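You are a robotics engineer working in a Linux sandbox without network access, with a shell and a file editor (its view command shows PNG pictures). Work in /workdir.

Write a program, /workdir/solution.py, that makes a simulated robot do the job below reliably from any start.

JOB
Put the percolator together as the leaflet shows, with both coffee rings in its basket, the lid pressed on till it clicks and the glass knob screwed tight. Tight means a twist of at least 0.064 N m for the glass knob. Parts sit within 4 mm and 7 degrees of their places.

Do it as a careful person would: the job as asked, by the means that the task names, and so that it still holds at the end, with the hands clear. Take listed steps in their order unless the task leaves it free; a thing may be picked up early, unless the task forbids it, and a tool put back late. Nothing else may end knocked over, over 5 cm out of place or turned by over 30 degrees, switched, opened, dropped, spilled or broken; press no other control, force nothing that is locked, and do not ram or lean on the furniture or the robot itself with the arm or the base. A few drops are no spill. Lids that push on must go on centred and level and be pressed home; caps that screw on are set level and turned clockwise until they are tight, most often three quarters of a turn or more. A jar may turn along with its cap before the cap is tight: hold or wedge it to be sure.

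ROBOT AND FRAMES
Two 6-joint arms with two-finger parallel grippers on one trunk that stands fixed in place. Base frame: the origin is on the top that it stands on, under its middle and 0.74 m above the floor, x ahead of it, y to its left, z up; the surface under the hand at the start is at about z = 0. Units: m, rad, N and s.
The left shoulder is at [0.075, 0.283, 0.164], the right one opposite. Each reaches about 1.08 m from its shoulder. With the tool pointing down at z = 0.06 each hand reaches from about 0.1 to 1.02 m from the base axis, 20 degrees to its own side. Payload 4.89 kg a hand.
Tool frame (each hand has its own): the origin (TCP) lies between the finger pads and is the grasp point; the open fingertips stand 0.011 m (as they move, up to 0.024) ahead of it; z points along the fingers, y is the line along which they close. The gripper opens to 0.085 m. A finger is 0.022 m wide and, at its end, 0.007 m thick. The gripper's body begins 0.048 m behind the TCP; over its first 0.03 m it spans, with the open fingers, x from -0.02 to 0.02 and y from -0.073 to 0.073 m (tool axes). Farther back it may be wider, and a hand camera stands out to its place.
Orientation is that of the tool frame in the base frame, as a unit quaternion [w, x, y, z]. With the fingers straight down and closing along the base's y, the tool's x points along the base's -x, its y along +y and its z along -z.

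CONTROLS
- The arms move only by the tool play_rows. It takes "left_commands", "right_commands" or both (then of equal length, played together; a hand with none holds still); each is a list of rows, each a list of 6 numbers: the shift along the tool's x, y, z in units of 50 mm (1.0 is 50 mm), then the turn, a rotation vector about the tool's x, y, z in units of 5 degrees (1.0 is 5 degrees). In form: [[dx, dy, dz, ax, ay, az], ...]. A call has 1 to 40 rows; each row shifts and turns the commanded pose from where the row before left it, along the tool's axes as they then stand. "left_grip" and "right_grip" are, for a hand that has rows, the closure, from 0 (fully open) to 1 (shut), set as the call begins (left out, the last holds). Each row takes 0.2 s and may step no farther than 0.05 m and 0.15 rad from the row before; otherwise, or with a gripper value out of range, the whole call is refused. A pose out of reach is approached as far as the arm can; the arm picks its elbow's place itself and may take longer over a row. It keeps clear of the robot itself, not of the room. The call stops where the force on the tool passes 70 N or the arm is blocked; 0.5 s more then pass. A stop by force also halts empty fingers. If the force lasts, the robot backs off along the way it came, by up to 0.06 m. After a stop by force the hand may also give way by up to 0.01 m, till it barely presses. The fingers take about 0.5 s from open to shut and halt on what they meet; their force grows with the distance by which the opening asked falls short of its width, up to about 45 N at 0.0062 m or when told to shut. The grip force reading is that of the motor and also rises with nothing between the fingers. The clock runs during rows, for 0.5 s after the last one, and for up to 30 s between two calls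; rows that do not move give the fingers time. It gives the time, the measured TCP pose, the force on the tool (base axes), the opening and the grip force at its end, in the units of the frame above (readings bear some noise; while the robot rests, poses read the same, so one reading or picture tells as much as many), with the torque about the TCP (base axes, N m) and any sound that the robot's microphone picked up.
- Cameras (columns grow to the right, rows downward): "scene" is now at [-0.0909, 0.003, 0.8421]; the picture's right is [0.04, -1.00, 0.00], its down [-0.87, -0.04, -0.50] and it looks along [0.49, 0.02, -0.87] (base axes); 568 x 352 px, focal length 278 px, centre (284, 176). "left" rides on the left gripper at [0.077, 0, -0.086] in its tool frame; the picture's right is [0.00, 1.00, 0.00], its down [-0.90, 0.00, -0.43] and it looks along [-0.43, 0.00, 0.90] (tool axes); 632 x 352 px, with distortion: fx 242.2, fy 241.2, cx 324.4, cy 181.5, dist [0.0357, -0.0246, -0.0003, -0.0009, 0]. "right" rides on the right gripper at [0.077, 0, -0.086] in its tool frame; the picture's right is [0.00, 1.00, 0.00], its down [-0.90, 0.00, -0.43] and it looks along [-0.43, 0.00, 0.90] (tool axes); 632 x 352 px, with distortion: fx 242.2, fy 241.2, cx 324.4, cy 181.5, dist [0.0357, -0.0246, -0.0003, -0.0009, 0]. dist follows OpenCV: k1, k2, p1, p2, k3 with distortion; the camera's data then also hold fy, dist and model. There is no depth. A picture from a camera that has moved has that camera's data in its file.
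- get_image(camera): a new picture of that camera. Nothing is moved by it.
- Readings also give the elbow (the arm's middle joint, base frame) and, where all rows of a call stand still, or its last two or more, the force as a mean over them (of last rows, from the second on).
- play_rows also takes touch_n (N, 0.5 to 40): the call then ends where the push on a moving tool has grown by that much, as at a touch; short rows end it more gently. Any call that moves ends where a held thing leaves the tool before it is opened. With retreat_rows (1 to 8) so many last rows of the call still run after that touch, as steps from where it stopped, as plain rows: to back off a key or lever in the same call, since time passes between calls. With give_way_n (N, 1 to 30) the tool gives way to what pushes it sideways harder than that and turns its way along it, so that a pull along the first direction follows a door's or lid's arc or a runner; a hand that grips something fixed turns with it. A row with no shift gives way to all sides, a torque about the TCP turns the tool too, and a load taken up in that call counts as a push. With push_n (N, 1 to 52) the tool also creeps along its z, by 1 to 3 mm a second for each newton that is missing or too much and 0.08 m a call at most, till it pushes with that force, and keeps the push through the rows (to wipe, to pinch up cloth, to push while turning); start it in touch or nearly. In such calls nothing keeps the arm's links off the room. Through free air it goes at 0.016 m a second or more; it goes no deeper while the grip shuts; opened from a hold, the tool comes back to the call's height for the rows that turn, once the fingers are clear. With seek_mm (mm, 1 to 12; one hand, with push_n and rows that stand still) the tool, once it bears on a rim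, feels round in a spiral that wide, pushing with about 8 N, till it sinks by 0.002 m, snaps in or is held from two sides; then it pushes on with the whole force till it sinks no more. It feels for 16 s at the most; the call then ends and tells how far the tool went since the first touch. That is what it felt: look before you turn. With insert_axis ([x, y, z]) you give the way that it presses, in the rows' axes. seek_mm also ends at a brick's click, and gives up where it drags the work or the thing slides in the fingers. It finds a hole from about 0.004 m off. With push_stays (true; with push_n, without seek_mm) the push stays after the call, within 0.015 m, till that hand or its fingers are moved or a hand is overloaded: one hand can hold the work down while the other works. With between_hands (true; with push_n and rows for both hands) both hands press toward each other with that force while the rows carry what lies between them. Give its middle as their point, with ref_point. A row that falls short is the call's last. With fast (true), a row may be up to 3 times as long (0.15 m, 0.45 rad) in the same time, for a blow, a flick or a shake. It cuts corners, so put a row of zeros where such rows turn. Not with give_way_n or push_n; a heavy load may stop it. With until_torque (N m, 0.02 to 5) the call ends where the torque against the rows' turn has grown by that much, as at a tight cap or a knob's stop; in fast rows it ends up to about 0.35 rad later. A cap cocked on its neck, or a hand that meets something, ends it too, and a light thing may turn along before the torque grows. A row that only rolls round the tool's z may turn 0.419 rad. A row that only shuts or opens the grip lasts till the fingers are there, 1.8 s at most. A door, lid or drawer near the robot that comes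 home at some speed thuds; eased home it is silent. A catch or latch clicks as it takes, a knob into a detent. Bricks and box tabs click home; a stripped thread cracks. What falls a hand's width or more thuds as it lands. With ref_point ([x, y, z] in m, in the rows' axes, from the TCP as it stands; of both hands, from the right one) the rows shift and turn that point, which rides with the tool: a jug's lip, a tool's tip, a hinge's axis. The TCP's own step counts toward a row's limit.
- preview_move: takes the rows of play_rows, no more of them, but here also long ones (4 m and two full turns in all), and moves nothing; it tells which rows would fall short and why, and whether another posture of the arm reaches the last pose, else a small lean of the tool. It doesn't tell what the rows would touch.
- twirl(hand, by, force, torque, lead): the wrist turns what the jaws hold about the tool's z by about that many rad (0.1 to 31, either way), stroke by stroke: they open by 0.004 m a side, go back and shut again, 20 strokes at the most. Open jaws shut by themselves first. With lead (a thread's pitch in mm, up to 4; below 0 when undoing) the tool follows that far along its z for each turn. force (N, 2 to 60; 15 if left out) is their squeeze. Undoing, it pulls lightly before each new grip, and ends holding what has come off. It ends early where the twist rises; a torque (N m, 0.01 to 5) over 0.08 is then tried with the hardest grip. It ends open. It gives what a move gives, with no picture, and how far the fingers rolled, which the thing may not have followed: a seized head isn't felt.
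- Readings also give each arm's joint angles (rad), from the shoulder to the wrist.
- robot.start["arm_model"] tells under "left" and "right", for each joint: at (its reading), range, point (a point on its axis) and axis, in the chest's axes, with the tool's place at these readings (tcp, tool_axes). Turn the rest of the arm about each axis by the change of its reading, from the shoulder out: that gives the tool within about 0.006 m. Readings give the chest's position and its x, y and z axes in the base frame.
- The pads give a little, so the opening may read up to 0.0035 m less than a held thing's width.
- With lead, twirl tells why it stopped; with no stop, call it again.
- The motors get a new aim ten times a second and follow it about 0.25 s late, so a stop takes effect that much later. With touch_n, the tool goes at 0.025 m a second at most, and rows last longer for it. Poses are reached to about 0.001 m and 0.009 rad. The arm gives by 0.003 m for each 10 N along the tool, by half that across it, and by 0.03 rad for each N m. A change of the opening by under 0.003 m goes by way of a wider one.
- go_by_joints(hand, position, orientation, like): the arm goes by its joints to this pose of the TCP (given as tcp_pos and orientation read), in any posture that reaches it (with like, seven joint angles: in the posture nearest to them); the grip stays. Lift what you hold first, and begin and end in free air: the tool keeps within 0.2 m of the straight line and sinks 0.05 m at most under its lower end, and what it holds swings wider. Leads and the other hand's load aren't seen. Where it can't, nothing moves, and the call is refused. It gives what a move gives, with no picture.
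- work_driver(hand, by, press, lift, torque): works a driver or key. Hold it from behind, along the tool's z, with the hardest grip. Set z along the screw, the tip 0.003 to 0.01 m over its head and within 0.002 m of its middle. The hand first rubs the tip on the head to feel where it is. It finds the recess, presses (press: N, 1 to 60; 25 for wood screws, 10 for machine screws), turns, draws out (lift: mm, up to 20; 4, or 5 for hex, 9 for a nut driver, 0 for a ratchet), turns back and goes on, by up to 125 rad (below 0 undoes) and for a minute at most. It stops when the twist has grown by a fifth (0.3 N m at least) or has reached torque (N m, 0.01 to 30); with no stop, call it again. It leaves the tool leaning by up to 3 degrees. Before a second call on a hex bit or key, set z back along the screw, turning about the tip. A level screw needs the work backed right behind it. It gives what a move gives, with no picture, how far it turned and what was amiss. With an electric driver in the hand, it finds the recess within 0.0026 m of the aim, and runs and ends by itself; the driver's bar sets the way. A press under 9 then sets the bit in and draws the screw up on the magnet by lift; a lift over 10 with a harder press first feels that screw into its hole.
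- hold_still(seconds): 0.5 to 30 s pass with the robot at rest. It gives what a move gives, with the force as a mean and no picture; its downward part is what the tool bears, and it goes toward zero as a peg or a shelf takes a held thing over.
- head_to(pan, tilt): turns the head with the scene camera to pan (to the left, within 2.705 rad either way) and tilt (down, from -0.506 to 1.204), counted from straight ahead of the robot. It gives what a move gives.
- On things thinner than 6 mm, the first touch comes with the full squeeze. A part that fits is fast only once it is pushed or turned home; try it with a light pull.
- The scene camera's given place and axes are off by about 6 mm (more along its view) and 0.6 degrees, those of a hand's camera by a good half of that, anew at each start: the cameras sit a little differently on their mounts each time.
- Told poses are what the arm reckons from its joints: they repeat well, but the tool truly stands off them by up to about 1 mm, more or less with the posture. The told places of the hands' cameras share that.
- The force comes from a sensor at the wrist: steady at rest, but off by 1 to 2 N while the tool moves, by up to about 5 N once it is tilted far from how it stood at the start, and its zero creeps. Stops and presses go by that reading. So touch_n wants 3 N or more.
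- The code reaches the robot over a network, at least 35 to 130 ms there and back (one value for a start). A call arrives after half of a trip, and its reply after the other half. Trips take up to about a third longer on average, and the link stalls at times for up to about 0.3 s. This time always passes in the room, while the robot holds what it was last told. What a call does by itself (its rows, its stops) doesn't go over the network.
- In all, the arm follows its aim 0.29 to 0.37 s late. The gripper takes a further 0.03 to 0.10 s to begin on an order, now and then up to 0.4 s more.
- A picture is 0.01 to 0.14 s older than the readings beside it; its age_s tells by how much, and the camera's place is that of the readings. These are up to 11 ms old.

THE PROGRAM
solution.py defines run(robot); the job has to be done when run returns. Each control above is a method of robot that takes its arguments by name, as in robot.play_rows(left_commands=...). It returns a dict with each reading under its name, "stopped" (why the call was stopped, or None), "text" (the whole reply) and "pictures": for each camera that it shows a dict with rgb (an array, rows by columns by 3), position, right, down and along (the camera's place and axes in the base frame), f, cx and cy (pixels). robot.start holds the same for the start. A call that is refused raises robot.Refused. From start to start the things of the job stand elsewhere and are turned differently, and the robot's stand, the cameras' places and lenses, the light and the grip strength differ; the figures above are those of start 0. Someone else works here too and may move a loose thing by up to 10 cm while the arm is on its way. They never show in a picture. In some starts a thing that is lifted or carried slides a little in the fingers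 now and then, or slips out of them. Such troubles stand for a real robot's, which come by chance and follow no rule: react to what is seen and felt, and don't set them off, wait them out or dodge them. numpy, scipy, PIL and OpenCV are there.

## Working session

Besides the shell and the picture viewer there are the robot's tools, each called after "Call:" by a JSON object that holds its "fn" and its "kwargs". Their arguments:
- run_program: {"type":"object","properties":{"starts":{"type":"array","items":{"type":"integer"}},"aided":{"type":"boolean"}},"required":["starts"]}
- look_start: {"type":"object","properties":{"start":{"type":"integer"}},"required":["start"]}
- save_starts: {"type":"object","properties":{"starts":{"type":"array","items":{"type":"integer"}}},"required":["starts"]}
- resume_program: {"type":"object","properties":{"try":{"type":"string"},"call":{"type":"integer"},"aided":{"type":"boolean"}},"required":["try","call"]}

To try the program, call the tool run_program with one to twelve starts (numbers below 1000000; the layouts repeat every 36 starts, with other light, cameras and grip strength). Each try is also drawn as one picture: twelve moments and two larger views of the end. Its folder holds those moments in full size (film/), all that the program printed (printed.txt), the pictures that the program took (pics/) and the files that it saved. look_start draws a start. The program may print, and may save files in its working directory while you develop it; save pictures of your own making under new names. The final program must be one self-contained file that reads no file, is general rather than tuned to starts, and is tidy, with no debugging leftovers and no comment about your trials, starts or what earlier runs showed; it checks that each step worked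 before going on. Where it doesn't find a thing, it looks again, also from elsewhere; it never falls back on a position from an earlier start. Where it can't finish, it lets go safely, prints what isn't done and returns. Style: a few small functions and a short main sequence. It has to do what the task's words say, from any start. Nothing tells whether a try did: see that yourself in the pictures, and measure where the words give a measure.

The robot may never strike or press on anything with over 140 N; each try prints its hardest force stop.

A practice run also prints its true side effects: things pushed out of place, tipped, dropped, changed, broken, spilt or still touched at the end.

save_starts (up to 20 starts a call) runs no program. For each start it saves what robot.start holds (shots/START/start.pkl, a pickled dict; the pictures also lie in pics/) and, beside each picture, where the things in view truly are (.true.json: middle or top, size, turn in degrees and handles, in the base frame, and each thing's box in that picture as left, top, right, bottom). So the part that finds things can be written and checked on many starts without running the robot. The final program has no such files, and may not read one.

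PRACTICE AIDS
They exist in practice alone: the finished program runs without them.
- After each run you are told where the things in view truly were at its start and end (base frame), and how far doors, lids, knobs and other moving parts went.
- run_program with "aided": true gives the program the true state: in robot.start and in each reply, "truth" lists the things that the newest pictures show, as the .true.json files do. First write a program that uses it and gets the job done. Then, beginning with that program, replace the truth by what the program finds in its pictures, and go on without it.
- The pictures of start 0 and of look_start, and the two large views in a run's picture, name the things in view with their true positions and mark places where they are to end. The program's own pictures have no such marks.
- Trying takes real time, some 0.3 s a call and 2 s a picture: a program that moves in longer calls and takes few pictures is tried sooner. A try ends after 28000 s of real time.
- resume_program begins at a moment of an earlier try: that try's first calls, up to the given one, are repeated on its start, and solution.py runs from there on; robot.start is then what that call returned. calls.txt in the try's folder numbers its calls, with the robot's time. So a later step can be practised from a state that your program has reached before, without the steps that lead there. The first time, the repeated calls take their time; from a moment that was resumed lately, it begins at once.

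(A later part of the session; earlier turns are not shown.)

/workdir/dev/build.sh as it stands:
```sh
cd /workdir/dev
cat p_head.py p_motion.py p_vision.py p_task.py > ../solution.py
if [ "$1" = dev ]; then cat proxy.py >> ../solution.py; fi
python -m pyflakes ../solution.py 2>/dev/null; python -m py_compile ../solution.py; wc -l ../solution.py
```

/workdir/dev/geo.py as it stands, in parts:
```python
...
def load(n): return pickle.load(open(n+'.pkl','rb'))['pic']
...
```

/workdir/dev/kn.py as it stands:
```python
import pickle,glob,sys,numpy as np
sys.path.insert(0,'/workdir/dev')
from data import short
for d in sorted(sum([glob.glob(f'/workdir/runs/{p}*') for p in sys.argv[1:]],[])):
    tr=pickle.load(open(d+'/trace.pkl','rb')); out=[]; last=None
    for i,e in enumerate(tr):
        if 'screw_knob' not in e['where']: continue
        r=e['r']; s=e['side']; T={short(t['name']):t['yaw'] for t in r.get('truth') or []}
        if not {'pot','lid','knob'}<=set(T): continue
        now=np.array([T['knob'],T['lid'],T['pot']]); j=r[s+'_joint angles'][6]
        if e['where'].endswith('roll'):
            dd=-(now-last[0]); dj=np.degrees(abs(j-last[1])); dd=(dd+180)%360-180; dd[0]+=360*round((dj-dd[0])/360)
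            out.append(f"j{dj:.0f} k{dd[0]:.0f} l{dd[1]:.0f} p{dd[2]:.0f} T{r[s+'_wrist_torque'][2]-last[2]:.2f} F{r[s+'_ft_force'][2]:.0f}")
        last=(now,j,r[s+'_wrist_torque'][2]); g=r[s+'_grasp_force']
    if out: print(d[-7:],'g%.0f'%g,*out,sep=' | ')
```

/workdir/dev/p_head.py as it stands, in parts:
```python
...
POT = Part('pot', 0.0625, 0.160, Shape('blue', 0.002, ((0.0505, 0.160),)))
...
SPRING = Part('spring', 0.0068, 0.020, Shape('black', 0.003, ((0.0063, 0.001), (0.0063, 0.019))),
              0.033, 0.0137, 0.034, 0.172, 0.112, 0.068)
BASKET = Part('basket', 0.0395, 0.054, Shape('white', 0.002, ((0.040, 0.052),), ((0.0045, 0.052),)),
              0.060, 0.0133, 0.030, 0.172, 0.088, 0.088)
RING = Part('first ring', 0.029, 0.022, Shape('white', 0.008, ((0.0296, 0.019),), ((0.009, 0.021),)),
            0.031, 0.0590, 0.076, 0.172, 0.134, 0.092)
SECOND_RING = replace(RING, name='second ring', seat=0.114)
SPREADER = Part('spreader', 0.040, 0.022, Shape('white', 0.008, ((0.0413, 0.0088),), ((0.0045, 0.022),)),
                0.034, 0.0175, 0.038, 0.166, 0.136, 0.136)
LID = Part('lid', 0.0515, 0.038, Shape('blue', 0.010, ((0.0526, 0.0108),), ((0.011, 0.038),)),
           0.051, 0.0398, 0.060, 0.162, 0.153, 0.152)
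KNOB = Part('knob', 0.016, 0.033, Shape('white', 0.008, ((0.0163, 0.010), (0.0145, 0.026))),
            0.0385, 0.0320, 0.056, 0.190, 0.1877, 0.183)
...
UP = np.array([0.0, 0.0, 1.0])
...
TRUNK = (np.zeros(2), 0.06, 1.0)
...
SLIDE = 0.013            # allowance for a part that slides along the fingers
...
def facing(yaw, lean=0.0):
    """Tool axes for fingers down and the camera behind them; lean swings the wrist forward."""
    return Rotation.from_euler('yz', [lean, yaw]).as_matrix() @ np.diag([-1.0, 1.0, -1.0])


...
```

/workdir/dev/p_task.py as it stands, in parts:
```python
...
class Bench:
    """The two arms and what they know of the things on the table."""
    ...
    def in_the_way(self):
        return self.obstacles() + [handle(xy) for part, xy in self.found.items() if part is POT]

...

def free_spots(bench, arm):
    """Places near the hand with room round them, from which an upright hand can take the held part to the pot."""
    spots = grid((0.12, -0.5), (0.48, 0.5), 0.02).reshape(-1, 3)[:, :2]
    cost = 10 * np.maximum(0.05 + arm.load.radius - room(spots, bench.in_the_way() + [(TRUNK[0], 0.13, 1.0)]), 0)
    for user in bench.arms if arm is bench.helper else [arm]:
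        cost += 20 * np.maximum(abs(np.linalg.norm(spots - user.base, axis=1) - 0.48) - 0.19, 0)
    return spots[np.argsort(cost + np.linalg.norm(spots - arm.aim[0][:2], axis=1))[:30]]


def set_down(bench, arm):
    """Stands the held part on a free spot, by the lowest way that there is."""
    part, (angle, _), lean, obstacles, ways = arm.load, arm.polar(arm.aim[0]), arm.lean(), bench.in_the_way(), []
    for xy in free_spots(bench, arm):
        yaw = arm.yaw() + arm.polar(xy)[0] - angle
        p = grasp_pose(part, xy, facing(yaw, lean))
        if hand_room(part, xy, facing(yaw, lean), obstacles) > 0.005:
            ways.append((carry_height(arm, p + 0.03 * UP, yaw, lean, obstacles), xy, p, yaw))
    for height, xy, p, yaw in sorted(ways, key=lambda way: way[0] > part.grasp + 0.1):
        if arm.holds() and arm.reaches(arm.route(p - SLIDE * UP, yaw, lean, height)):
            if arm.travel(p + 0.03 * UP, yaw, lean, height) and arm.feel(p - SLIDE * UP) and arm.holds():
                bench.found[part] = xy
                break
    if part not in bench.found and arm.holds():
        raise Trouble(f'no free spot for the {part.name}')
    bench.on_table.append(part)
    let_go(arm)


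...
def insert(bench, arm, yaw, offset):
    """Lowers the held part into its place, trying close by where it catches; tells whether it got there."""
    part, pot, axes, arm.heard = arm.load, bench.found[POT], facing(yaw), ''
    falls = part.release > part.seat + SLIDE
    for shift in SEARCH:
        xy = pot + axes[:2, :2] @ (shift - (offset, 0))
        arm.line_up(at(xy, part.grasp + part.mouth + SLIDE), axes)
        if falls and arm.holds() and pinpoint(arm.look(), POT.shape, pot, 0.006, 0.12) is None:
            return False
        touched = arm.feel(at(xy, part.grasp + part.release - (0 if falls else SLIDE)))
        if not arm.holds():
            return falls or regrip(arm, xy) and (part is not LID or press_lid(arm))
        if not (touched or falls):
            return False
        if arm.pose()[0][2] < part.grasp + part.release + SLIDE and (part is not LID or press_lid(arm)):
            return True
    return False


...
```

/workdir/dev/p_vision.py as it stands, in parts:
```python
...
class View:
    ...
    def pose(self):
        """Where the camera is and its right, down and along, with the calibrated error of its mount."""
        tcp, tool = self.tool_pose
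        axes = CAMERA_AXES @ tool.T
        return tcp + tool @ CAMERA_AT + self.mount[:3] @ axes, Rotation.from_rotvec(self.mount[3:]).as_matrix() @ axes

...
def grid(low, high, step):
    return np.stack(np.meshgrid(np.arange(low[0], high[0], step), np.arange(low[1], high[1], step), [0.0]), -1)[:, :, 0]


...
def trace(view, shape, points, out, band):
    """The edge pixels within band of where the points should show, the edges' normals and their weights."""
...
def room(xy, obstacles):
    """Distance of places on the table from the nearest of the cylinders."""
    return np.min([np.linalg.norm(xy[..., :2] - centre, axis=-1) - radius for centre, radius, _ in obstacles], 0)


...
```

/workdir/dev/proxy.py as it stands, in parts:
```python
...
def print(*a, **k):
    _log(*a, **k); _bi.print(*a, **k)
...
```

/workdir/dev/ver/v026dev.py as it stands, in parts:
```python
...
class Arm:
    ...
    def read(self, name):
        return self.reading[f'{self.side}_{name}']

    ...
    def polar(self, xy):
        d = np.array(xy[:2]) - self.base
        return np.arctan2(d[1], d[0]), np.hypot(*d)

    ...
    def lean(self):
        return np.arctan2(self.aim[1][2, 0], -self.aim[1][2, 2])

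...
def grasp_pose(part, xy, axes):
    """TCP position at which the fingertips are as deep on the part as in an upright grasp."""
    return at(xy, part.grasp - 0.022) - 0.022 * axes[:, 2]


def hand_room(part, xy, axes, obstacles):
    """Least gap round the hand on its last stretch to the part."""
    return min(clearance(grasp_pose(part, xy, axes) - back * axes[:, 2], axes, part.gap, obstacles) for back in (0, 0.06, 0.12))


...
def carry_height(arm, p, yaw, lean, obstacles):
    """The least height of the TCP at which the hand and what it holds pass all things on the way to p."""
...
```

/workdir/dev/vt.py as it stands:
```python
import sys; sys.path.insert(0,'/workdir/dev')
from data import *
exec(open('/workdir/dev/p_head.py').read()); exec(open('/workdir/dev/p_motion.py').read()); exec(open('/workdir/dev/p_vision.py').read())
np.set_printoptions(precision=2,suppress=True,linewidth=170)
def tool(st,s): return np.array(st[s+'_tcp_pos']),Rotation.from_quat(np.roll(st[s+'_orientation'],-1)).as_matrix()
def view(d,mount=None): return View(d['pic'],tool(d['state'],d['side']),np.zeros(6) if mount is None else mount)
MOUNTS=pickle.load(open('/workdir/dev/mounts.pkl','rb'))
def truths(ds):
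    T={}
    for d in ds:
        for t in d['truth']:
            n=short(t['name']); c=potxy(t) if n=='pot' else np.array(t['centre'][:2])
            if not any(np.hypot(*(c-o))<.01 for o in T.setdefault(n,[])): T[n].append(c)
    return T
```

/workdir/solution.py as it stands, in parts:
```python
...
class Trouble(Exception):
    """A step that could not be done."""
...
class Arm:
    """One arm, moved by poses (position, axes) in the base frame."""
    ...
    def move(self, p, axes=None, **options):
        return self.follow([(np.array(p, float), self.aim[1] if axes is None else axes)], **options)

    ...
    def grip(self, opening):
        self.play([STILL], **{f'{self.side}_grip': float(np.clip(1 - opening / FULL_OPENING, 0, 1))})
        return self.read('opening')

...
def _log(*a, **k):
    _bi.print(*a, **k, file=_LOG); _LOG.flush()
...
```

```bash
cd /workdir; grep -n -B9 -A3 'insert left -> False' runs/027_start51/log.txt | cut -c1-200; echo; grep -B5 -A3 'take spring -> None' runs/027_start50/log.txt | cut -c1-200; echo; grep -B5 -A3 'take second ring -> None' runs/027_start60/log.txt | cut -c1-200; echo; grep -B3 -A6 'held thing left' runs/027_start49/log.txt | cut -c1-200;  grep -A8 '#209' runs/027_start49/log.txt | cut -c1-200
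```

```text
12-   #116 see hover pot h 0.380 s 0.60 q 0.60 shift 0.4 err [-0.2, -0.2] z 0.0 tilt 0
13-#117 hover left -> -0.8541
14-   #122 t=215.0 fit_part[stem]>insert>feel>move [0.2712, -0.0248, 0.1783] w=0.0069  the force on the tool changed by as much as w
15-   #127 t=227.6 fit_part[stem]>insert>feel>move [0.2696, -0.0238, 0.1857] w=0.0069  the force on the tool changed by as much as w
16-   #132 t=240.1 fit_part[stem]>insert>feel>move [0.2717, -0.0263, 0.1855] w=0.0069  the force on the tool changed by as much as w
17-   #137 t=252.4 fit_part[stem]>insert>feel>move [0.2725, -0.0238, 0.1882] w=0.0069  the force on the tool changed by as much as w
18-   #142 t=264.9 fit_part[stem]>insert>feel>move [0.2693, -0.0255, 0.1882] w=0.0069  the force on the tool changed by as much as w
19-   #147 t=277.2 fit_part[stem]>insert>feel>move [0.2696, -0.0229, 0.1881] w=0.0069  the force on the tool changed by as much as w
20-   #152 t=289.4 fit_part[stem]>insert>feel>move [0.2723, -0.0268, 0.1886] w=0.0069  the force on the tool changed by as much as w
21:#152 insert left -> False tcp [0.2723, -0.0268, 0.1886] torque [0.01, 0.05, 0.01]
22-   #156 t=296.9 fit_part[stem]>set_down>feel>move [0.1401, -0.1605, 0.1846] w=0.0069  the force on the tool changed by as much as w
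23-#158 set_down left -> None at [0.1401, -0.1598, 0.2343] top 0.379
24-#160 plan_grasp right stem -> (0.7614, 0)

#126 sits_right left stem -> True
#132 plan_grasp left spring -> (-1.272, 0.25)
   #136 see approach spring h 0.207 s 0.65 q 0.66 shift 0.5 err [0.2, 0.6] z 0.0 tilt 0
   #138 see approach spring h 0.120 s 0.74 q 0.69 shift 0.1 err [0.3, 0.7] z 0.0 tilt 0
   #140 see approach spring h 0.072 s 0.61 q 0.70 shift 0.2 err [0.2, 0.8] z 0.0 tilt 0
#147 take spring -> None
#169 locate -> {spreader:[0.3983, -0.3229], first ring:[0.242, 0.4437], second ring:[0.4077, 0.0177], lid:[0.3222, -0.168], basket:[0.3374, 0.2643], spring:[0.1095, 0.253], knob:[0.1779, -0.1664], pot
#170 plan_grasp left spring -> (-1.283, 0.25)
   #174 see approach spring h 0.206 s 0.66 q 0.68 shift 0.7 err [0.2, 1.2] z 0.0 tilt 0

#218 sits_right left first ring -> True
#219 plan_grasp left second ring -> (-0.4334, 0)
   #223 see approach ring h 0.211 s 0.76 q 0.58 shift 0.8 err [-0.0, 0.5] z 0.0 tilt 0
   #225 see approach ring h 0.122 s 0.67 q 0.55 shift 0.1 err [-0.0, 0.6] z 0.0 tilt 0
   #227 see approach ring h 0.073 s 0.50 q 0.33 shift 3.3 err [4.1, -1.8] z 0.0 tilt 0
#234 take second ring -> None
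#256 locate -> {spreader:[0.1202, -0.0547], lid:[0.3445, -0.199], second ring:[0.3586, 0.239], pot:[0.3626, 0.0709], knob:[0.052, -0.2436]}
#257 plan_grasp left second ring -> (-1.554, 0)
   #261 see approach ring h 0.211 s 0.61 q 0.58 shift 0.6 err [-0.1, -0.9] z 0.0 tilt 0

   #164 see approach basket h 0.146 s 0.80 q 0.77 shift 0.4 err [0.2, -0.7] z 0.0 tilt 0
   #166 see approach basket h 0.097 s 0.60 q 0.53 shift 0.2 err [0.3, -0.6] z 0.0 tilt 0
#173 take basket -> (left, 0.005487)
   #176 t=293.8 fit_part[basket]>set_down>travel [0.3654, 0.3995, 0.0905] w=0.0  the held thing left the tool; the commanded p
#178 set_down left -> None at [0.3774, 0.399, 0.1386] top 0.139
#200 locate -> {spreader:[0.2303, -0.4233], first ring:[0.4154, 0.0686], second ring:[0.3567, 0.2774], lid:[0.3566, -0.1579], basket:[0.3445, 0.3945], knob:[0.4338, -0.3309], pot:[0.1722, -0.0418]}
#201 plan_grasp left basket -> (0.7952, 0)
   #205 see approach basket h 0.240 s 0.75 q 0.86 shift 0.4 err [0.2, 0.5] z 0.0 tilt 0
   #207 see approach basket h 0.150 s 0.70 q 0.65 shift 0.1 err [0.2, 0.4] z 0.0 tilt 0
   #209 see approach basket h 0.101 s 0.01 q 0.10 NONE err [6.4, -62.1] z 0.0 tilt 0
   #209 see approach basket h 0.101 s 0.01 q 0.10 NONE err [6.4, -62.1] z 0.0 tilt 0
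#209 take basket -> None
#231 locate -> {spreader:[0.2307, -0.423], first ring:[0.4156, 0.0685], second ring:[0.3569, 0.2774], lid:[0.357, -0.1577], knob:[0.4344, -0.3312], basket:[0.3098, 0.4639], pot:[0.1722, -0.0415]}
#232 plan_grasp left basket -> (1.923, 0)
   #236 see approach basket h 0.240 s 0.81 q 0.90 shift 0.1 err [-0.1, 0.3] z 0.0 tilt 0
   #238 see approach basket h 0.150 s 0.77 q 0.79 shift 0.6 err [-0.3, -0.3] z 0.0 tilt 0
   #240 see approach basket h 0.101 s 0.56 q 0.35 shift 0.5 err [0.1, -0.2] z 0.0 tilt 0
#247 take basket -> (left, -0.0001061)
   #251 see hover pot h 0.279 s 0.68 q 0.60 shift 1.2 err [0.8, 0.5] z 0.0 tilt 0
#252 hover left -> -1.049
```

```bash
cd /workdir; python dev/kn.py 027 2>&1 | cut -c1-220 | head -30; python dev/ee.py 027 2>&1 | tail -14 | cut -c1-200
```

```text
start40 | g25 | j304 k304 l0 p0 T0.03 F11 | j228 k228 l0 p0 T-0.09 F1 | j2 k2 l0 p0 T0.22 F15 | j3 k3 l0 p0 T-0.04 F18 | j3 k3 l0 p0 T0.03 F16 | j3 k1 l1 p0 T0.07 F18
start49 | g23 | j303 k304 l0 p0 T0.01 F10 | j228 k228 l0 p0 T-0.10 F0 | j2 k2 l1 p0 T0.22 F16 | j3 k3 l0 p0 T0.01 F16 | j3 k3 l0 p0 T-0.01 F16 | j3 k2 l1 p1 T0.03 F15 | j3 k2 l2 p0 T-0.01 F18 | j3 k3 l3 p1 T0.00 F15 | j3
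_start5 | g28 | j304 k303 l0 p0 T0.00 F11 | j226 k225 l0 p0 T-0.11 F1 | j2 k3 l0 p0 T0.21 F14 | j3 k3 l0 p0 T0.01 F14 | j3 k3 l0 p0 T0.01 F17 | j2 k2 l0 p1 T0.22 F17
start50 | g30 | j304 k304 l0 p0 T0.00 F12 | j229 k229 l1 p0 T-0.14 F1 | j2 k2 l0 p0 T0.22 F15 | j3 k3 l0 p0 T0.02 F15 | j3 k3 l0 p0 T0.19 F15
start51 | g44 | j304 k303 l0 p0 T0.04 F10 | j230 k230 l0 p0 T-0.11 F1 | j2 k2 l0 p0 T0.21 F16 | j3 k3 l0 p0 T0.01 F16 | j2 k3 l1 p0 T0.24 F18
start52 | g38 | j304 k304 l0 p0 T0.02 F13 | j236 k236 l3 p3 T-0.11 F2 | j2 k2 l0 p0 T0.23 F16 | j2 k2 l1 p2 T0.35 F16
start53 | g40 | j304 k304 l0 p0 T0.01 F11 | j227 k227 l0 p0 T-0.09 F1 | j2 k2 l1 p0 T0.22 F17 | j3 k3 l0 p0 T0.00 F14 | j3 k3 l0 p0 T0.01 F16 | j2 k2 l0 p0 T0.27 F17
start54 | g25 | j304 k303 l0 p0 T0.01 F11 | j227 k227 l0 p0 T-0.09 F2 | j2 k2 l0 p0 T0.21 F16 | j3 k2 l0 p0 T0.01 F16 | j3 k3 l0 p0 T0.02 F16 | j3 k3 l0 p0 T0.02 F14
start55 | g30 | j304 k305 l0 p0 T0.01 F11 | j229 k228 l0 p0 T-0.11 F1 | j2 k3 l0 p0 T0.23 F16 | j3 k3 l0 p0 T0.01 F16 | j3 k2 l1 p0 T0.03 F16 | j3 k3 l3 p2 T0.02 F16
start56 | g35 | j304 k304 l0 p0 T0.02 F11 | j233 k232 l1 p1 T-0.13 F2 | j2 k2 l0 p0 T0.20 F16 | j3 k3 l0 p0 T0.04 F16 | j2 k1 l1 p1 T0.20 F16
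start60 | g39 | j304 k304 l0 p0 T0.02 F11 | j238 k238 l3 p3 T-0.11 F-0 | j2 k1 l0 p-1 T0.39 F16
part-pot xy, part-tcp xy, tcp-pot xy, tilt
stem 12 [-0.06  0.15 -0.32  0.1   0.27  0.04  0.08] [0.75 0.48 0.82 0.57 0.84 0.58 0.28] max 1.7
spring 11 [-0.05  0.24 -0.18 -0.02  0.12  0.26  0.18] [0.79 0.54 0.74 0.43 0.87 0.55 0.39] max 1.9
basket 11 [-0.2   0.38 -0.07  0.18 -0.13  0.2   0.09] [1.05 0.61 0.64 0.48 0.84 0.56 0.29] max 2.1
ring 22 [ 0.02  0.28 -0.31  0.06  0.33  0.22  0.09] [0.61 0.56 0.57 0.29 0.62 0.63 0.29] max 1.5
spreader 11 [-0.23 -0.2  -0.09  0.34 -0.14 -0.53  0.27] [0.99 0.67 0.55 0.37 0.89 0.81 0.45] max 2.2
lid 11 [ 0.07 -0.17  0.17 -0.05 -0.1  -0.12  0.27] [0.51 0.54 0.43 0.28 0.62 0.71 0.45] max 1.3
knob 11 [0.3  0.19 0.01 0.07 0.29 0.13 0.55] [0.78 0.61 0.6  0.44 0.53 0.39 0.89] max 1.8
```

```bash
cd /workdir; cat dev/kn.py; python dev/kn.py 027 2>&1 | sed -n '2p;8,9p'; grep -h 'tighten\|screw_knob' runs/027_start*/log.txt | cut -c1-140; grep 'locate' runs/027_start50/log.txt | grep -o 'spring:[^]]*'
```

```text
import pickle,glob,sys,numpy as np
sys.path.insert(0,'/workdir/dev')
from data import short
for d in sorted(sum([glob.glob(f'/workdir/runs/{p}*') for p in sys.argv[1:]],[])):
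    tr=pickle.load(open(d+'/trace.pkl','rb')); out=[]; last=None
    for i,e in enumerate(tr):
        if 'screw_knob' not in e['where']: continue
        r=e['r']; s=e['side']; T={short(t['name']):t['yaw'] for t in r.get('truth') or []}
        if not {'pot','lid','knob'}<=set(T): continue
        now=np.array([T['knob'],T['lid'],T['pot']]); j=r[s+'_joint angles'][6]
        if e['where'].endswith('roll'):
            dd=-(now-last[0]); dj=np.degrees(abs(j-last[1])); dd=(dd+180)%360-180; dd[0]+=360*round((dj-dd[0])/360)
            out.append(f"j{dj:.0f} k{dd[0]:.0f} l{dd[1]:.0f} p{dd[2]:.0f} T{r[s+'_wrist_torque'][2]-last[2]:.2f} F{r[s+'_ft_force'][2]:.0f}")
        last=(now,j,r[s+'_wrist_torque'][2]); g=r[s+'_grasp_force']
    if out: print(d[-7:],'g%.0f'%g,*out,sep=' | ')
start49 | g23 | j303 k304 l0 p0 T0.01 F10 | j228 k228 l0 p0 T-0.10 F0 | j2 k2 l1 p0 T0.22 F16 | j3 k3 l0 p0 T0.01 F16 | j3 k3 l0 p0 T-0.01 F16 | j3 k2 l1 p1 T0.03 F15 | j3 k2 l2 p0 T-0.01 F18 | j3 k3 l3 p1 T0.00 F15 | j3 k2 l2 p1 T-0.02 F15
start54 | g25 | j304 k303 l0 p0 T0.01 F11 | j227 k227 l0 p0 T-0.09 F2 | j2 k2 l0 p0 T0.21 F16 | j3 k2 l0 p0 T0.01 F16 | j3 k3 l0 p0 T0.02 F16 | j3 k3 l0 p0 T0.02 F14
start55 | g30 | j304 k305 l0 p0 T0.01 F11 | j229 k228 l0 p0 T-0.11 F1 | j2 k3 l0 p0 T0.23 F16 | j3 k3 l0 p0 T0.01 F16 | j3 k2 l1 p0 T0.03 F16 | j3 k3 l3 p2 T0.02 F16
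   #447 t=709.9 fit_part[knob]>screw_knob>roll [0.309, -0.0479, 0.2224] w=0.0312  the torque grew by the amount asked; the comm
#451 tighten right -> True
#451 screw_knob right -> True tcp [0.3091, -0.0478, 0.2221] torque [-0.11, 0.07, 0.18]
   #448 t=770.2 fit_part[knob]>screw_knob>roll [0.1729, -0.0422, 0.2221] w=0.031  the torque grew by the amount asked; the comm
#455 tighten right -> True
#455 screw_knob right -> True tcp [0.1731, -0.0414, 0.2215] torque [-0.07, 0.03, 0.11]
   #434 t=754.8 fit_part[knob]>screw_knob>roll [0.19, -0.1131, 0.2217] w=0.0307  the torque grew by the amount asked; the comm
#438 tighten right -> True
#438 screw_knob right -> True tcp [0.1901, -0.1127, 0.2216] torque [-0.1, 0.01, 0.35]
   #438 t=715.3 fit_part[knob]>screw_knob>roll [0.2094, 0.0298, 0.2214] w=0.0313  the torque grew by the amount asked; the comm
#441 tighten right -> True
#441 screw_knob right -> True tcp [0.2095, 0.0301, 0.2213] torque [0.04, 0.13, 0.31]
   #438 t=762.2 fit_part[knob]>screw_knob>roll [0.2726, -0.0247, 0.222] w=0.0312  the torque grew by the amount asked; the comm
#441 tighten right -> True
#441 screw_knob right -> True tcp [0.2727, -0.0243, 0.2218] torque [-0.05, 0.07, 0.36]
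   #400 t=666.3 fit_part[knob]>screw_knob>roll [0.1818, -0.0457, 0.2223] w=0.0319  the torque grew by the amount asked; the comm
#402 tighten right -> True
#402 screw_knob right -> True tcp [0.1823, -0.0452, 0.2222] torque [-0.12, 0.07, 0.45]
   #396 t=637.8 fit_part[knob]>screw_knob>roll [0.3548, 0.059, 0.2219] w=0.0316  the torque grew by the amount asked; the comm
#400 tighten right -> True
#400 screw_knob right -> True tcp [0.3549, 0.0594, 0.2218] torque [-0.11, 0.11, 0.41]
   #490 t=843.8 fit_part[knob]>screw_knob>roll [0.161, -0.0493, 0.2217] w=0.0312  the torque grew by the amount asked; the comm
#494 tighten right -> True
#494 screw_knob right -> True tcp [0.1611, -0.0491, 0.2215] torque [0.0, -0.12, 0.16]
   #456 t=720.9 fit_part[knob]>screw_knob>roll [0.1609, -0.0753, 0.2224] w=0.0313  the torque grew by the amount asked; the comm
#460 tighten right -> True
#460 screw_knob right -> True tcp [0.1615, -0.0741, 0.2222] torque [-0.01, 0.07, 0.17]
   #473 t=846.4 fit_part[knob]>screw_knob>roll [0.2872, -0.126, 0.2217] w=0.0317  the torque grew by the amount asked; the comm
#476 tighten right -> True
#476 screw_knob right -> True tcp [0.2874, -0.1256, 0.2215] torque [0.06, 0.02, 0.37]
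   #411 t=678.0 fit_part[knob]>screw_knob>roll [0.3641, 0.0704, 0.222] w=0.0312  the torque grew by the amount asked; the comm
#412 tighten right -> True
#412 screw_knob right -> True tcp [0.3641, 0.0707, 0.2219] torque [-0.14, 0.05, 0.24]
spring:[0.1293, 0.1932
spring:[0.1311, 0.1895
spring:[0.1095, 0.253
```

```bash
cd /workdir; python - <<'E'
import re
p='dev/p_task.py'; s=open(p).read()
old=s[s.index('def free_spots'):s.index('    for height, xy, p, yaw in sorted(ways')]
new='''def free_spots(bench, arm):
    """Places with room round them from which an upright hand can take the held part to the pot, the best first."""
    spots = grid((0.12, -0.5), (0.48, 0.5), 0.02).reshape(-1, 3)[:, :2]
    gap = room(spots, bench.in_the_way() + [(TRUNK[0], 0.13, 1.0)]) - arm.load.radius
    cost = 10 * np.maximum(0.05 - gap, 0) + np.linalg.norm(spots - arm.aim[0][:2], axis=1)
    for user in bench.arms if arm is bench.helper else [arm]:
        cost += 20 * np.maximum(abs(np.linalg.norm(spots - user.base, axis=1) - 0.48) - 0.19, 0)
    return [spots[i] for i in np.argsort(cost) if gap[i] > 0.01]


def set_down(bench, arm):
    """Stands the held part on a free spot, by the lowest way that there is."""
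    part, (angle, _), lean, obstacles, ways = arm.load, arm.polar(arm.aim[0]), arm.lean(), bench.in_the_way(), []
    for xy in free_spots(bench, arm):
        yaw = arm.yaw() + arm.polar(xy)[0] - angle
        p = grasp_pose(part, xy, facing(yaw, lean))
        if len(ways) < 30 and hand_room(part, xy, facing(yaw, lean), obstacles) > 0.005:
            ways.append((carry_height(arm, p + 0.03 * UP, yaw, lean, obstacles), xy, p, yaw))
'''
s=s.replace(old,new)
s=s.replace('''    falls = part.release > part.seat + SLIDE
''','''    falls = part.release > part.seat + SLIDE
    deep_enough = part.grasp + part.release + np.clip((part.mouth - part.release) / 2, SLIDE, 2 * SLIDE)
''')
s=s.replace("if arm.pose()[0][2] < part.grasp + part.release + SLIDE and","if arm.pose()[0][2] < deep_enough and")
open(p,'w').write(s)
E
cat > dev/sd.py <<'E'
import sys; sys.path.insert(0,'/workdir/dev')
from vt import *
exec(open('/workdir/dev/p_task.py').read())
st=pickle.load(open('/workdir/shots/22/start.pkl','rb'))
tr=pickle.load(open('/workdir/runs/027_start58/trace.pkl','rb'))
class R: start=st
b=Bench(R); a=b.arms[1]; a.reading=tr[-1]['r']; a.aim=a.pose(); a.load=SPRING
b.found={RING:[0.4159, 0.157], SPREADER:[0.1237, -0.1211], SECOND_RING:[0.2711, 0.46], BASKET:[0.3994, 0.2593], LID:[0.3134, -0.3489], POT:[0.2972, -0.0062], KNOB:[0.0873, -0.2811]}
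b.found={k:np.array(v) for k,v in b.found.items()}
print(a.aim[0],a.yaw(),a.lean(),a.polar(a.aim[0]))
angle=a.polar(a.aim[0])[0]
for xy in free_spots(b,a)[:50]:
    yaw=a.yaw()+a.polar(xy)[0]-angle
    print(xy, round(yaw,2), round(hand_room(SPRING,xy,facing(yaw,a.lean()),b.in_the_way()),3),end=' | ')
E
python dev/sd.py
```

```text
[0.01 0.26 0.06] -1.868242497318331 0.41761275507405804 (np.float64(-1.867186646306974), np.float64(0.17084955370149493))
[0.14 0.14] -1.29 -0.013 | [0.16 0.14] -1.23 -0.025 | [0.16 0.12] -1.25 -0.027 | [0.18 0.14] -1.17 -0.033 | [0.14 0.12] -1.31 -0.017 | [0.2  0.16] -1.08 -0.032 | [0.16 0.1 ] -1.27 -0.032 | [0.18 0.12] -1.19 -0.045 | [0.2  0.14] -1.11 -0.045 | [0.22 0.16] -1.02 -0.041 | [0.24 0.18] -0.93 -0.027 | [0.24 0.16] -0.97 -0.045 | [0.22 0.18] -0.98 -0.027 | [0.22 0.14] -1.05 -0.045 | [0.26 0.2 ] -0.83 -0.016 | [0.12 0.14] -1.36 0.0 | [0.26 0.18] -0.88 -0.026 | [0.26 0.16] -0.92 -0.044 | [0.18 0.16] -1.14 -0.027 | [0.28 0.22] -0.74 -0.001 | [0.28 0.2 ] -0.79 -0.015 | [0.28 0.18] -0.83 -0.023 | [0.28 0.16] -0.87 -0.039 | [0.3  0.24] -0.64 0.002 | [0.3  0.22] -0.7 0.004 | [0.3 0.2] -0.74 -0.014 | [0.3  0.18] -0.79 -0.022 | [0.2  0.12] -1.14 -0.045 | [0.16 0.08] -1.29 -0.036 | [0.3  0.16] -0.83 -0.03 | [0.32 0.2 ] -0.7 -0.008 | [0.18 0.1 ] -1.21 -0.045 | [0.32 0.18] -0.75 -0.022 | [0.3  0.26] -0.59 0.005 | [0.32 0.16] -0.79 -0.022 | [0.34 0.34] -0.28 0.004 | [0.12 0.12] -1.37 -0.009 | [0.14 0.1 ] -1.33 -0.022 | [0.24 0.2 ] -0.89 -0.02 | [0.24 0.14] -1.0 -0.045 | [0.36 0.36] -0.2 0.007 | [0.36 0.38] -0.13 0.019 | [0.36 0.4 ] -0.07 0.034 | [0.38 0.36] -0.19 0.002 | [0.28 0.24] -0.69 0.017 | [0.36 0.42] -0.0 0.052 | [0.32 0.22] -0.66 -0.011 | [0.38 0.38] -0.13 0.019 | [0.36 0.44] 0.07 0.05 | [0.26 0.22] -0.79 -0.001 | 
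```

```bash
cd /workdir; python - <<'E'
import pickle
K={s:tuple(pickle.load(open(f'shots/{s}/start.pkl','rb'))['left_tcp_pos']) for s in (2,4,6,7)}
print(K)
open('dev/inject.py','w').write(f'''
_K = {K!r}
_run2 = run
def run(robot):
    global work_yaw, hover
    which = next((s for s, p in _K.items() if np.allclose(p, robot.start['left_tcp_pos'], atol=2e-4)), None)
    _log('inject', which)
    _wy, _feel, _hover, done = work_yaw, Arm.feel, hover, set()
    if which in (2, 4):
        work_yaw = lambda bench, arm, part: None if arm.side == ('right' if which == 2 else 'left') else _wy(bench, arm, part)
    if which == 6:
        def feel(self, p):
            if _sys._getframe(1).f_code.co_name == 'insert' and self.load not in done and self.load in (BASKET, SPREADER, LID, KNOB):
                done.add(self.load); self.grip(self.load.width + 0.012); self.move(self.aim[0] + 0.03 * UP); self.grip(0)
                return True
            return _feel(self, p)
        Arm.feel = feel
    if which == 7:
        def hover(bench, arm):
            r = _hover(bench, arm)
            if arm.load is RING: raise Trouble('injected')
            return r
    _run2(robot)
''')
E
sh dev/build.sh dev; cat dev/inject.py >> solution.py; python -m py_compile solution.py
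```

```text
{2: (0.4645, 0.6565, 0.3868), 4: (0.5551, 0.2112, 0.3388), 6: (0.4652, 0.0938, 0.3926), 7: (0.5605, 0.0129, 0.3115)}
909 ../solution.py
```

Call:
{"fn": "run_program", "kwargs": {"starts": [2,4,6,7,58,61,62,63,64,65,66,67], "aided": true}}

```text
start 2: the program ran to its end; ended at 768 s after 471 calls; force stops 0; side effects: none; picture: runs/028_start2/film.png
truly, at the start (base frame, m): percolator pot middle [0.317, 0.057, 0.08], turned 15.0 degrees; pump stem middle [0.327, 0.212, 0.084], turned -165.0 degrees; basket spring middle [0.413, 0.363, 0.01], turned 135.0 degrees; coffee basket middle [0.374, 0.496, 0.027], turned 157.0 degrees; coffee filter ring middle [0.342, 0.334, 0.011], turned 50.0 degrees; coffee filter ring middle [0.25, 0.313, 0.011], turned 175.0 degrees; spreader plate middle [0.121, 0.175, 0.011], turned 163.0 degrees; percolator lid middle [0.153, -0.203, 0.019], turned -126.0 degrees; glass knob middle [0.173, 0.005, 0.016], turned -61.0 degrees; percolator leaflet middle [0.599, 0.19, 0.133], turned -91.0 degrees; holder leaflet middle [0.549, 0.97, 0.133], turned -90.0 degrees
truly, at the end (base frame, m): percolator pot middle [0.318, 0.056, 0.08], turned 14.0 degrees; spreader plate middle [0.304, 0.052, 0.147], turned 169.0 degrees; percolator lid middle [0.304, 0.052, 0.171], turned -124.0 degrees; glass knob middle [0.304, 0.052, 0.199], turned -119.0 degrees; percolator leaflet middle [0.599, 0.19, 0.133], turned -91.0 degrees
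The percolator is put together.

start 4: the program ran to its end; ended at 909 s after 564 calls; force stops 0; side effects: none; picture: runs/028_start4/film.png
truly, at the start (base frame, m): percolator pot middle [0.294, -0.053, 0.08], turned -158.0 degrees; pump stem middle [0.307, 0.196, 0.084], turned -51.0 degrees; basket spring middle [0.388, 0.07, 0.01], turned -89.0 degrees; coffee basket middle [0.431, 0.157, 0.027], turned 90.0 degrees; coffee filter ring middle [0.304, 0.327, 0.011], turned -117.0 degrees; coffee filter ring middle [0.112, 0.171, 0.011], turned -6.0 degrees; spreader plate middle [0.249, -0.266, 0.011], turned 33.0 degrees; percolator lid middle [0.412, -0.302, 0.019], turned 49.0 degrees; glass knob middle [0.083, -0.188, 0.016], turned -175.0 degrees; percolator leaflet middle [0.67, -0.088, 0.133], turned -91.0 degrees
truly, at the end (base frame, m): percolator pot middle [0.295, -0.051, 0.08], turned -161.0 degrees; coffee filter ring middle [0.31, -0.046, 0.103], turned 144.0 degrees; coffee filter ring middle [0.309, -0.047, 0.125], turned -42.0 degrees; percolator lid middle [0.309, -0.046, 0.171], turned 84.0 degrees; glass knob middle [0.309, -0.046, 0.199], turned 158.0 degrees; percolator leaflet middle [0.67, -0.088, 0.133], turned -91.0 degrees
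The percolator is put together.

start 6: the program ran to its end; ended at 849 s after 483 calls; force stops 0; side effects: none; picture: runs/028_start6/film.png
truly, at the start (base frame, m): percolator pot middle [0.253, -0.017, 0.08], turned -165.0 degrees; pump stem middle [0.191, 0.235, 0.084], turned 117.0 degrees; basket spring middle [0.407, 0.032, 0.01], turned 63.0 degrees; coffee basket middle [0.348, 0.288, 0.027], turned 100.0 degrees; coffee filter ring middle [0.489, 0.112, 0.011], turned -157.0 degrees; coffee filter ring middle [0.227, 0.474, 0.011], turned -22.0 degrees; spreader plate middle [0.314, -0.265, 0.011], turned -172.0 degrees; percolator lid middle [0.45, -0.059, 0.019], turned 22.0 degrees; glass knob middle [0.463, -0.251, 0.016], turned 45.0 degrees; percolator leaflet middle [0.648, 0.012, 0.133], turned -89.0 degrees
truly, at the end (base frame, m): percolator pot middle [0.253, -0.016, 0.08], turned -166.0 degrees; pump stem middle [0.268, -0.014, 0.088], turned 91.0 degrees; coffee basket middle [0.269, -0.013, 0.115], turned 89.0 degrees; coffee filter ring middle [0.268, -0.012, 0.103], turned 172.0 degrees; coffee filter ring middle [0.267, -0.011, 0.125], turned -154.0 degrees; spreader plate middle [0.268, -0.013, 0.147], turned -135.0 degrees; percolator lid middle [0.267, -0.012, 0.171], turned 26.0 degrees; glass knob middle [0.267, -0.012, 0.199], turned 65.0 degrees
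The percolator is put together.

start 7: the program ran to its end; ended at 371 s after 217 calls; force stops 0; side effects: none; picture: runs/028_start7/film.png
truly, at the start (base frame, m): percolator pot middle [0.326, 0.044, 0.08], turned 3.0 degrees; pump stem middle [0.071, 0.185, 0.084], turned -58.0 degrees; coffee basket middle [0.33, 0.382, 0.027], turned -122.0 degrees; coffee filter ring middle [0.402, -0.142, 0.011], turned -27.0 degrees; coffee filter ring middle [0.291, 0.236, 0.011], turned 175.0 degrees; spreader plate middle [0.185, -0.265, 0.011], turned 160.0 degrees; percolator lid middle [0.353, -0.311, 0.019], turned 108.0 degrees; glass knob middle [0.259, -0.446, 0.016], turned -67.0 degrees; percolator leaflet middle [0.605, 0.049, 0.133], turned -90.0 degrees
truly, at the end (base frame, m): percolator pot middle [0.326, 0.044, 0.08], turned 3.0 degrees; pump stem middle [0.312, 0.042, 0.088], turned -41.0 degrees; coffee basket middle [0.312, 0.042, 0.115], turned 179.0 degrees; coffee filter ring middle [0.402, -0.142, 0.011], turned -27.0 degrees; coffee filter ring middle [0.26, -0.141, 0.011], turned 133.0 degrees; spreader plate middle [0.185, -0.265, 0.011], turned 160.0 degrees; percolator lid middle [0.353, -0.311, 0.019], turned 108.0 degrees; glass knob middle [0.259, -0.446, 0.016], turned -67.0 degrees; percolator leaflet middle [0.605, 0.049, 0.133], turned -90.0 degrees
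Stopped: injected. Not in place: first ring, second ring, spreader, lid, knob

start 58: the program ran to its end; ended at 745 s after 456 calls; force stops 0; side effects: none; picture: runs/028_start58/film.png
truly, at the start (base frame, m): percolator pot middle [0.304, -0.019, 0.08], turned -62.0 degrees; pump stem middle [0.194, 0.18, 0.084], turned 77.0 degrees; coffee basket middle [0.4, 0.259, 0.027], turned 98.0 degrees; coffee filter ring middle [0.416, 0.157, 0.011], turned 98.0 degrees; coffee filter ring middle [0.271, 0.459, 0.011], turned -92.0 degrees; spreader plate middle [0.124, -0.121, 0.011], turned 47.0 degrees; percolator lid middle [0.314, -0.349, 0.019], turned 1.0 degrees; percolator leaflet middle [0.578, 0.061, 0.133], turned -93.0 degrees
truly, at the end (base frame, m): percolator pot middle [0.304, -0.018, 0.08], turned -64.0 degrees; pump stem middle [0.297, -0.004, 0.088], turned 58.0 degrees; coffee basket middle [0.298, -0.005, 0.115], turned 56.0 degrees; coffee filter ring middle [0.298, -0.005, 0.103], turned 66.0 degrees; coffee filter ring middle [0.298, -0.005, 0.125], turned 146.0 degrees; spreader plate middle [0.298, -0.004, 0.147], turned 40.0 degrees; percolator lid middle [0.298, -0.005, 0.171], turned 50.0 degrees; glass knob middle [0.298, -0.005, 0.199], turned -95.0 degrees; percolator leaflet middle [0.578, 0.061, 0.133], turned -93.0 degrees
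The percolator is put together.

start 61: the program ran to its end; ended at 740 s after 455 calls; force stops 0; side effects: none; picture: runs/028_start61/film.png
truly, at the start (base frame, m): percolator pot middle [0.344, -0.083, 0.08], turned 80.0 degrees; pump stem middle [0.036, 0.151, 0.084], turned -163.0 degrees; coffee basket middle [0.267, 0.093, 0.027], turned 44.0 degrees; coffee filter ring middle [0.28, 0.206, 0.011], turned 108.0 degrees; coffee filter ring middle [0.287, 0.35, 0.011], turned 165.0 degrees; spreader plate middle [0.11, -0.084, 0.011], turned -127.0 degrees; percolator lid middle [0.475, -0.297, 0.019], turned 85.0 degrees; glass knob middle [0.22, -0.335, 0.016], turned 113.0 degrees; percolator leaflet middle [0.564, 0.089, 0.133], turned -91.0 degrees
truly, at the end (base frame, m): percolator pot middle [0.345, -0.083, 0.08], turned 81.0 degrees; pump stem middle [0.343, -0.098, 0.088], turned -146.0 degrees; coffee basket middle [0.342, -0.098, 0.115], turned 41.0 degrees; coffee filter ring middle [0.343, -0.098, 0.103], turned 79.0 degrees; coffee filter ring middle [0.343, -0.098, 0.125], turned 70.0 degrees; spreader plate middle [0.342, -0.098, 0.147], turned -149.0 degrees; percolator lid middle [0.343, -0.098, 0.171], turned 112.0 degrees; glass knob middle [0.343, -0.098, 0.199], turned 137.0 degrees; percolator leaflet middle [0.564, 0.089, 0.133], turned -91.0 degrees
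The percolator is put together.

start 62: the program ran to its end; ended at 784 s after 490 calls; force stops 0; side effects: none; picture: runs/028_start62/film.png
truly, at the start (base frame, m): percolator pot middle [0.31, -0.045, 0.08], turned -142.0 degrees; pump stem middle [0.303, 0.158, 0.084], turned 87.0 degrees; basket spring middle [0.259, 0.367, 0.01], turned -18.0 degrees; coffee basket middle [0.412, 0.125, 0.027], turned 92.0 degrees; coffee filter ring middle [0.192, 0.118, 0.011], turned 174.0 degrees; coffee filter ring middle [0.084, 0.214, 0.011], turned 173.0 degrees; spreader plate middle [0.105, -0.166, 0.011], turned 120.0 degrees; percolator lid middle [0.346, -0.283, 0.019], turned -116.0 degrees; glass knob middle [0.249, -0.398, 0.016], turned -42.0 degrees; percolator leaflet middle [0.602, -0.055, 0.133], turned -87.0 degrees
truly, at the end (base frame, m): percolator pot middle [0.311, -0.044, 0.08], turned -142.0 degrees; pump stem middle [0.322, -0.035, 0.088], turned 66.0 degrees; coffee basket middle [0.322, -0.035, 0.115], turned 44.0 degrees; coffee filter ring middle [0.323, -0.035, 0.103], turned 167.0 degrees; coffee filter ring middle [0.324, -0.035, 0.125], turned 161.0 degrees; spreader plate middle [0.322, -0.035, 0.147], turned 109.0 degrees; percolator lid middle [0.323, -0.035, 0.171], turned -75.0 degrees; glass knob middle [0.323, -0.035, 0.199], turned 30.0 degrees; percolator leaflet middle [0.602, -0.055, 0.133], turned -87.0 degrees
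The percolator is put together.

start 63: the program ran to its end; ended at 677 s after 413 calls; force stops 0; side effects: none; picture: runs/028_start63/film.png
truly, at the start (base frame, m): percolator pot middle [0.204, -0.036, 0.08], turned 109.0 degrees; pump stem middle [0.189, 0.203, 0.084], turned -175.0 degrees; basket spring middle [0.36, 0.061, 0.01], turned -160.0 degrees; coffee basket middle [0.36, 0.304, 0.027], turned 135.0 degrees; coffee filter ring middle [0.383, 0.141, 0.011], turned 89.0 degrees; coffee filter ring middle [0.3, 0.437, 0.011], turned 113.0 degrees; spreader plate middle [0.227, -0.402, 0.011], turned 166.0 degrees; percolator lid middle [0.409, -0.153, 0.019], turned -161.0 degrees; glass knob middle [0.347, -0.298, 0.016], turned -66.0 degrees; percolator leaflet middle [0.609, 0.052, 0.133], turned -90.0 degrees
truly, at the end (base frame, m): percolator pot middle [0.206, -0.035, 0.08], turned 102.0 degrees; pump stem middle [0.21, -0.049, 0.088], turned 150.0 degrees; coffee basket middle [0.21, -0.049, 0.115], turned 70.0 degrees; coffee filter ring middle [0.209, -0.049, 0.103], turned 43.0 degrees; coffee filter ring middle [0.208, -0.049, 0.125], turned -16.0 degrees; spreader plate middle [0.209, -0.05, 0.147], turned -107.0 degrees; percolator lid middle [0.21, -0.05, 0.171], turned -146.0 degrees; glass knob middle [0.21, -0.05, 0.199], turned -54.0 degrees; percolator leaflet middle [0.609, 0.052, 0.133], turned -90.0 degrees
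The percolator is put together.

start 64: the program ran to its end; ended at 595 s after 387 calls; force stops 0; side effects: none; picture: runs/028_start64/film.png
truly, at the start (base frame, m): percolator pot middle [0.362, -0.036, 0.08], turned -29.0 degrees; pump stem middle [0.364, 0.154, 0.084], turned 160.0 degrees; basket spring middle [0.502, 0.344, 0.01], turned 65.0 degrees; coffee basket middle [0.42, 0.275, 0.027], turned 8.0 degrees; coffee filter ring middle [0.19, 0.098, 0.011], turned -121.0 degrees; coffee filter ring middle [0.267, 0.282, 0.011], turned -166.0 degrees; spreader plate middle [0.356, -0.199, 0.011], turned 90.0 degrees; percolator lid middle [0.443, -0.371, 0.019], turned -168.0 degrees; glass knob middle [0.163, -0.091, 0.016], turned -25.0 degrees; percolator leaflet middle [0.655, -0.085, 0.133], turned -90.0 degrees
truly, at the end (base frame, m): percolator pot middle [0.363, -0.035, 0.08], turned -28.0 degrees; pump stem middle [0.35, -0.028, 0.088], turned 140.0 degrees; coffee basket middle [0.35, -0.029, 0.115], turned -35.0 degrees; coffee filter ring middle [0.35, -0.028, 0.103], turned -110.0 degrees; coffee filter ring middle [0.35, -0.028, 0.125], turned 124.0 degrees; spreader plate middle [0.35, -0.028, 0.147], turned 67.0 degrees; percolator lid middle [0.35, -0.028, 0.171], turned -117.0 degrees; glass knob middle [0.35, -0.028, 0.199], turned -64.0 degrees; percolator leaflet middle [0.655, -0.085, 0.133], turned -90.0 degrees
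The percolator is put together.

start 65: the program ran to its end; ended at 636 s after 386 calls; force stops 0; side effects: none; picture: runs/028_start65/film.png
truly, at the start (base frame, m): percolator pot middle [0.238, 0.093, 0.08], turned 166.0 degrees; pump stem middle [0.433, 0.076, 0.084], turned -100.0 degrees; basket spring middle [0.395, 0.355, 0.01], turned -179.0 degrees; coffee basket middle [0.426, 0.212, 0.027], turned 78.0 degrees; coffee filter ring middle [0.241, 0.298, 0.011], turned -39.0 degrees; coffee filter ring middle [0.398, 0.473, 0.011], turned 25.0 degrees; spreader plate middle [0.263, -0.264, 0.011], turned -50.0 degrees; percolator lid middle [0.378, -0.091, 0.019], turned 94.0 degrees; glass knob middle [0.371, -0.295, 0.016], turned 14.0 degrees; percolator leaflet middle [0.631, 0.019, 0.133], turned -85.0 degrees
truly, at the end (base frame, m): percolator pot middle [0.24, 0.093, 0.08], turned 165.0 degrees; pump stem middle [0.254, 0.089, 0.088], turned -112.0 degrees; coffee basket middle [0.255, 0.089, 0.115], turned 49.0 degrees; coffee filter ring middle [0.254, 0.089, 0.103], turned -93.0 degrees; coffee filter ring middle [0.254, 0.089, 0.125], turned -43.0 degrees; spreader plate middle [0.255, 0.089, 0.147], turned -1.0 degrees; percolator lid middle [0.254, 0.089, 0.171], turned 121.0 degrees; glass knob middle [0.254, 0.089, 0.199], turned 44.0 degrees
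The percolator is put together.

start 66: the program ran to its end; ended at 672 s after 412 calls; force stops 0; side effects: none; picture: runs/028_start66/film.png
truly, at the start (base frame, m): percolator pot middle [0.181, -0.026, 0.08], turned 163.0 degrees; pump stem middle [0.357, 0.259, 0.084], turned 106.0 degrees; basket spring middle [0.444, 0.25, 0.01], turned -161.0 degrees; coffee basket middle [0.2, 0.378, 0.027], turned 47.0 degrees; coffee filter ring middle [0.323, 0.122, 0.011], turned 150.0 degrees; coffee filter ring middle [0.318, 0.389, 0.011], turned 65.0 degrees; spreader plate middle [0.432, -0.281, 0.011], turned -39.0 degrees; percolator lid middle [0.418, -0.07, 0.019], turned 169.0 degrees; glass knob middle [0.229, -0.235, 0.016], turned 24.0 degrees; percolator leaflet middle [0.642, -0.041, 0.133], turned -95.0 degrees
truly, at the end (base frame, m): percolator pot middle [0.182, -0.024, 0.08], turned 163.0 degrees; pump stem middle [0.197, -0.029, 0.088], turned 53.0 degrees; coffee basket middle [0.197, -0.029, 0.115], turned -63.0 degrees; coffee filter ring middle [0.196, -0.028, 0.103], turned 55.0 degrees; coffee filter ring middle [0.197, -0.029, 0.125], turned -20.0 degrees; spreader plate middle [0.196, -0.029, 0.147], turned 10.0 degrees; percolator lid middle [0.196, -0.028, 0.171], turned -166.0 degrees; glass knob middle [0.196, -0.028, 0.199], turned 34.0 degrees
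The percolator is put together.

start 67: the program ran to its end; ended at 793 s after 452 calls; force stops 0; side effects: none; picture: runs/028_start67/film.png
truly, at the start (base frame, m): percolator pot middle [0.228, -0.072, 0.08], turned -120.0 degrees; pump stem middle [0.346, 0.158, 0.084], turned -66.0 degrees; basket spring middle [0.418, 0.276, 0.01], turned -17.0 degrees; coffee basket middle [0.418, 0.022, 0.027], turned -33.0 degrees; coffee filter ring middle [0.072, 0.193, 0.011], turned -49.0 degrees; coffee filter ring middle [0.232, 0.378, 0.011], turned -60.0 degrees; spreader plate middle [0.313, -0.401, 0.011], turned 162.0 degrees; percolator lid middle [0.439, -0.227, 0.019], turned -14.0 degrees; glass knob middle [0.276, -0.286, 0.016], turned 101.0 degrees; percolator leaflet middle [0.634, 0.011, 0.133], turned -88.0 degrees
truly, at the end (base frame, m): percolator pot middle [0.228, -0.07, 0.08], turned -122.0 degrees; pump stem middle [0.236, -0.058, 0.088], turned -102.0 degrees; coffee basket middle [0.236, -0.057, 0.115], turned -152.0 degrees; coffee filter ring middle [0.236, -0.057, 0.103], turned -57.0 degrees; coffee filter ring middle [0.236, -0.056, 0.125], turned -165.0 degrees; spreader plate middle [0.237, -0.057, 0.147], turned -137.0 degrees; percolator lid middle [0.236, -0.057, 0.171], turned 12.0 degrees; glass knob middle [0.236, -0.057, 0.199], turned 118.0 degrees
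The percolator is put together.
```

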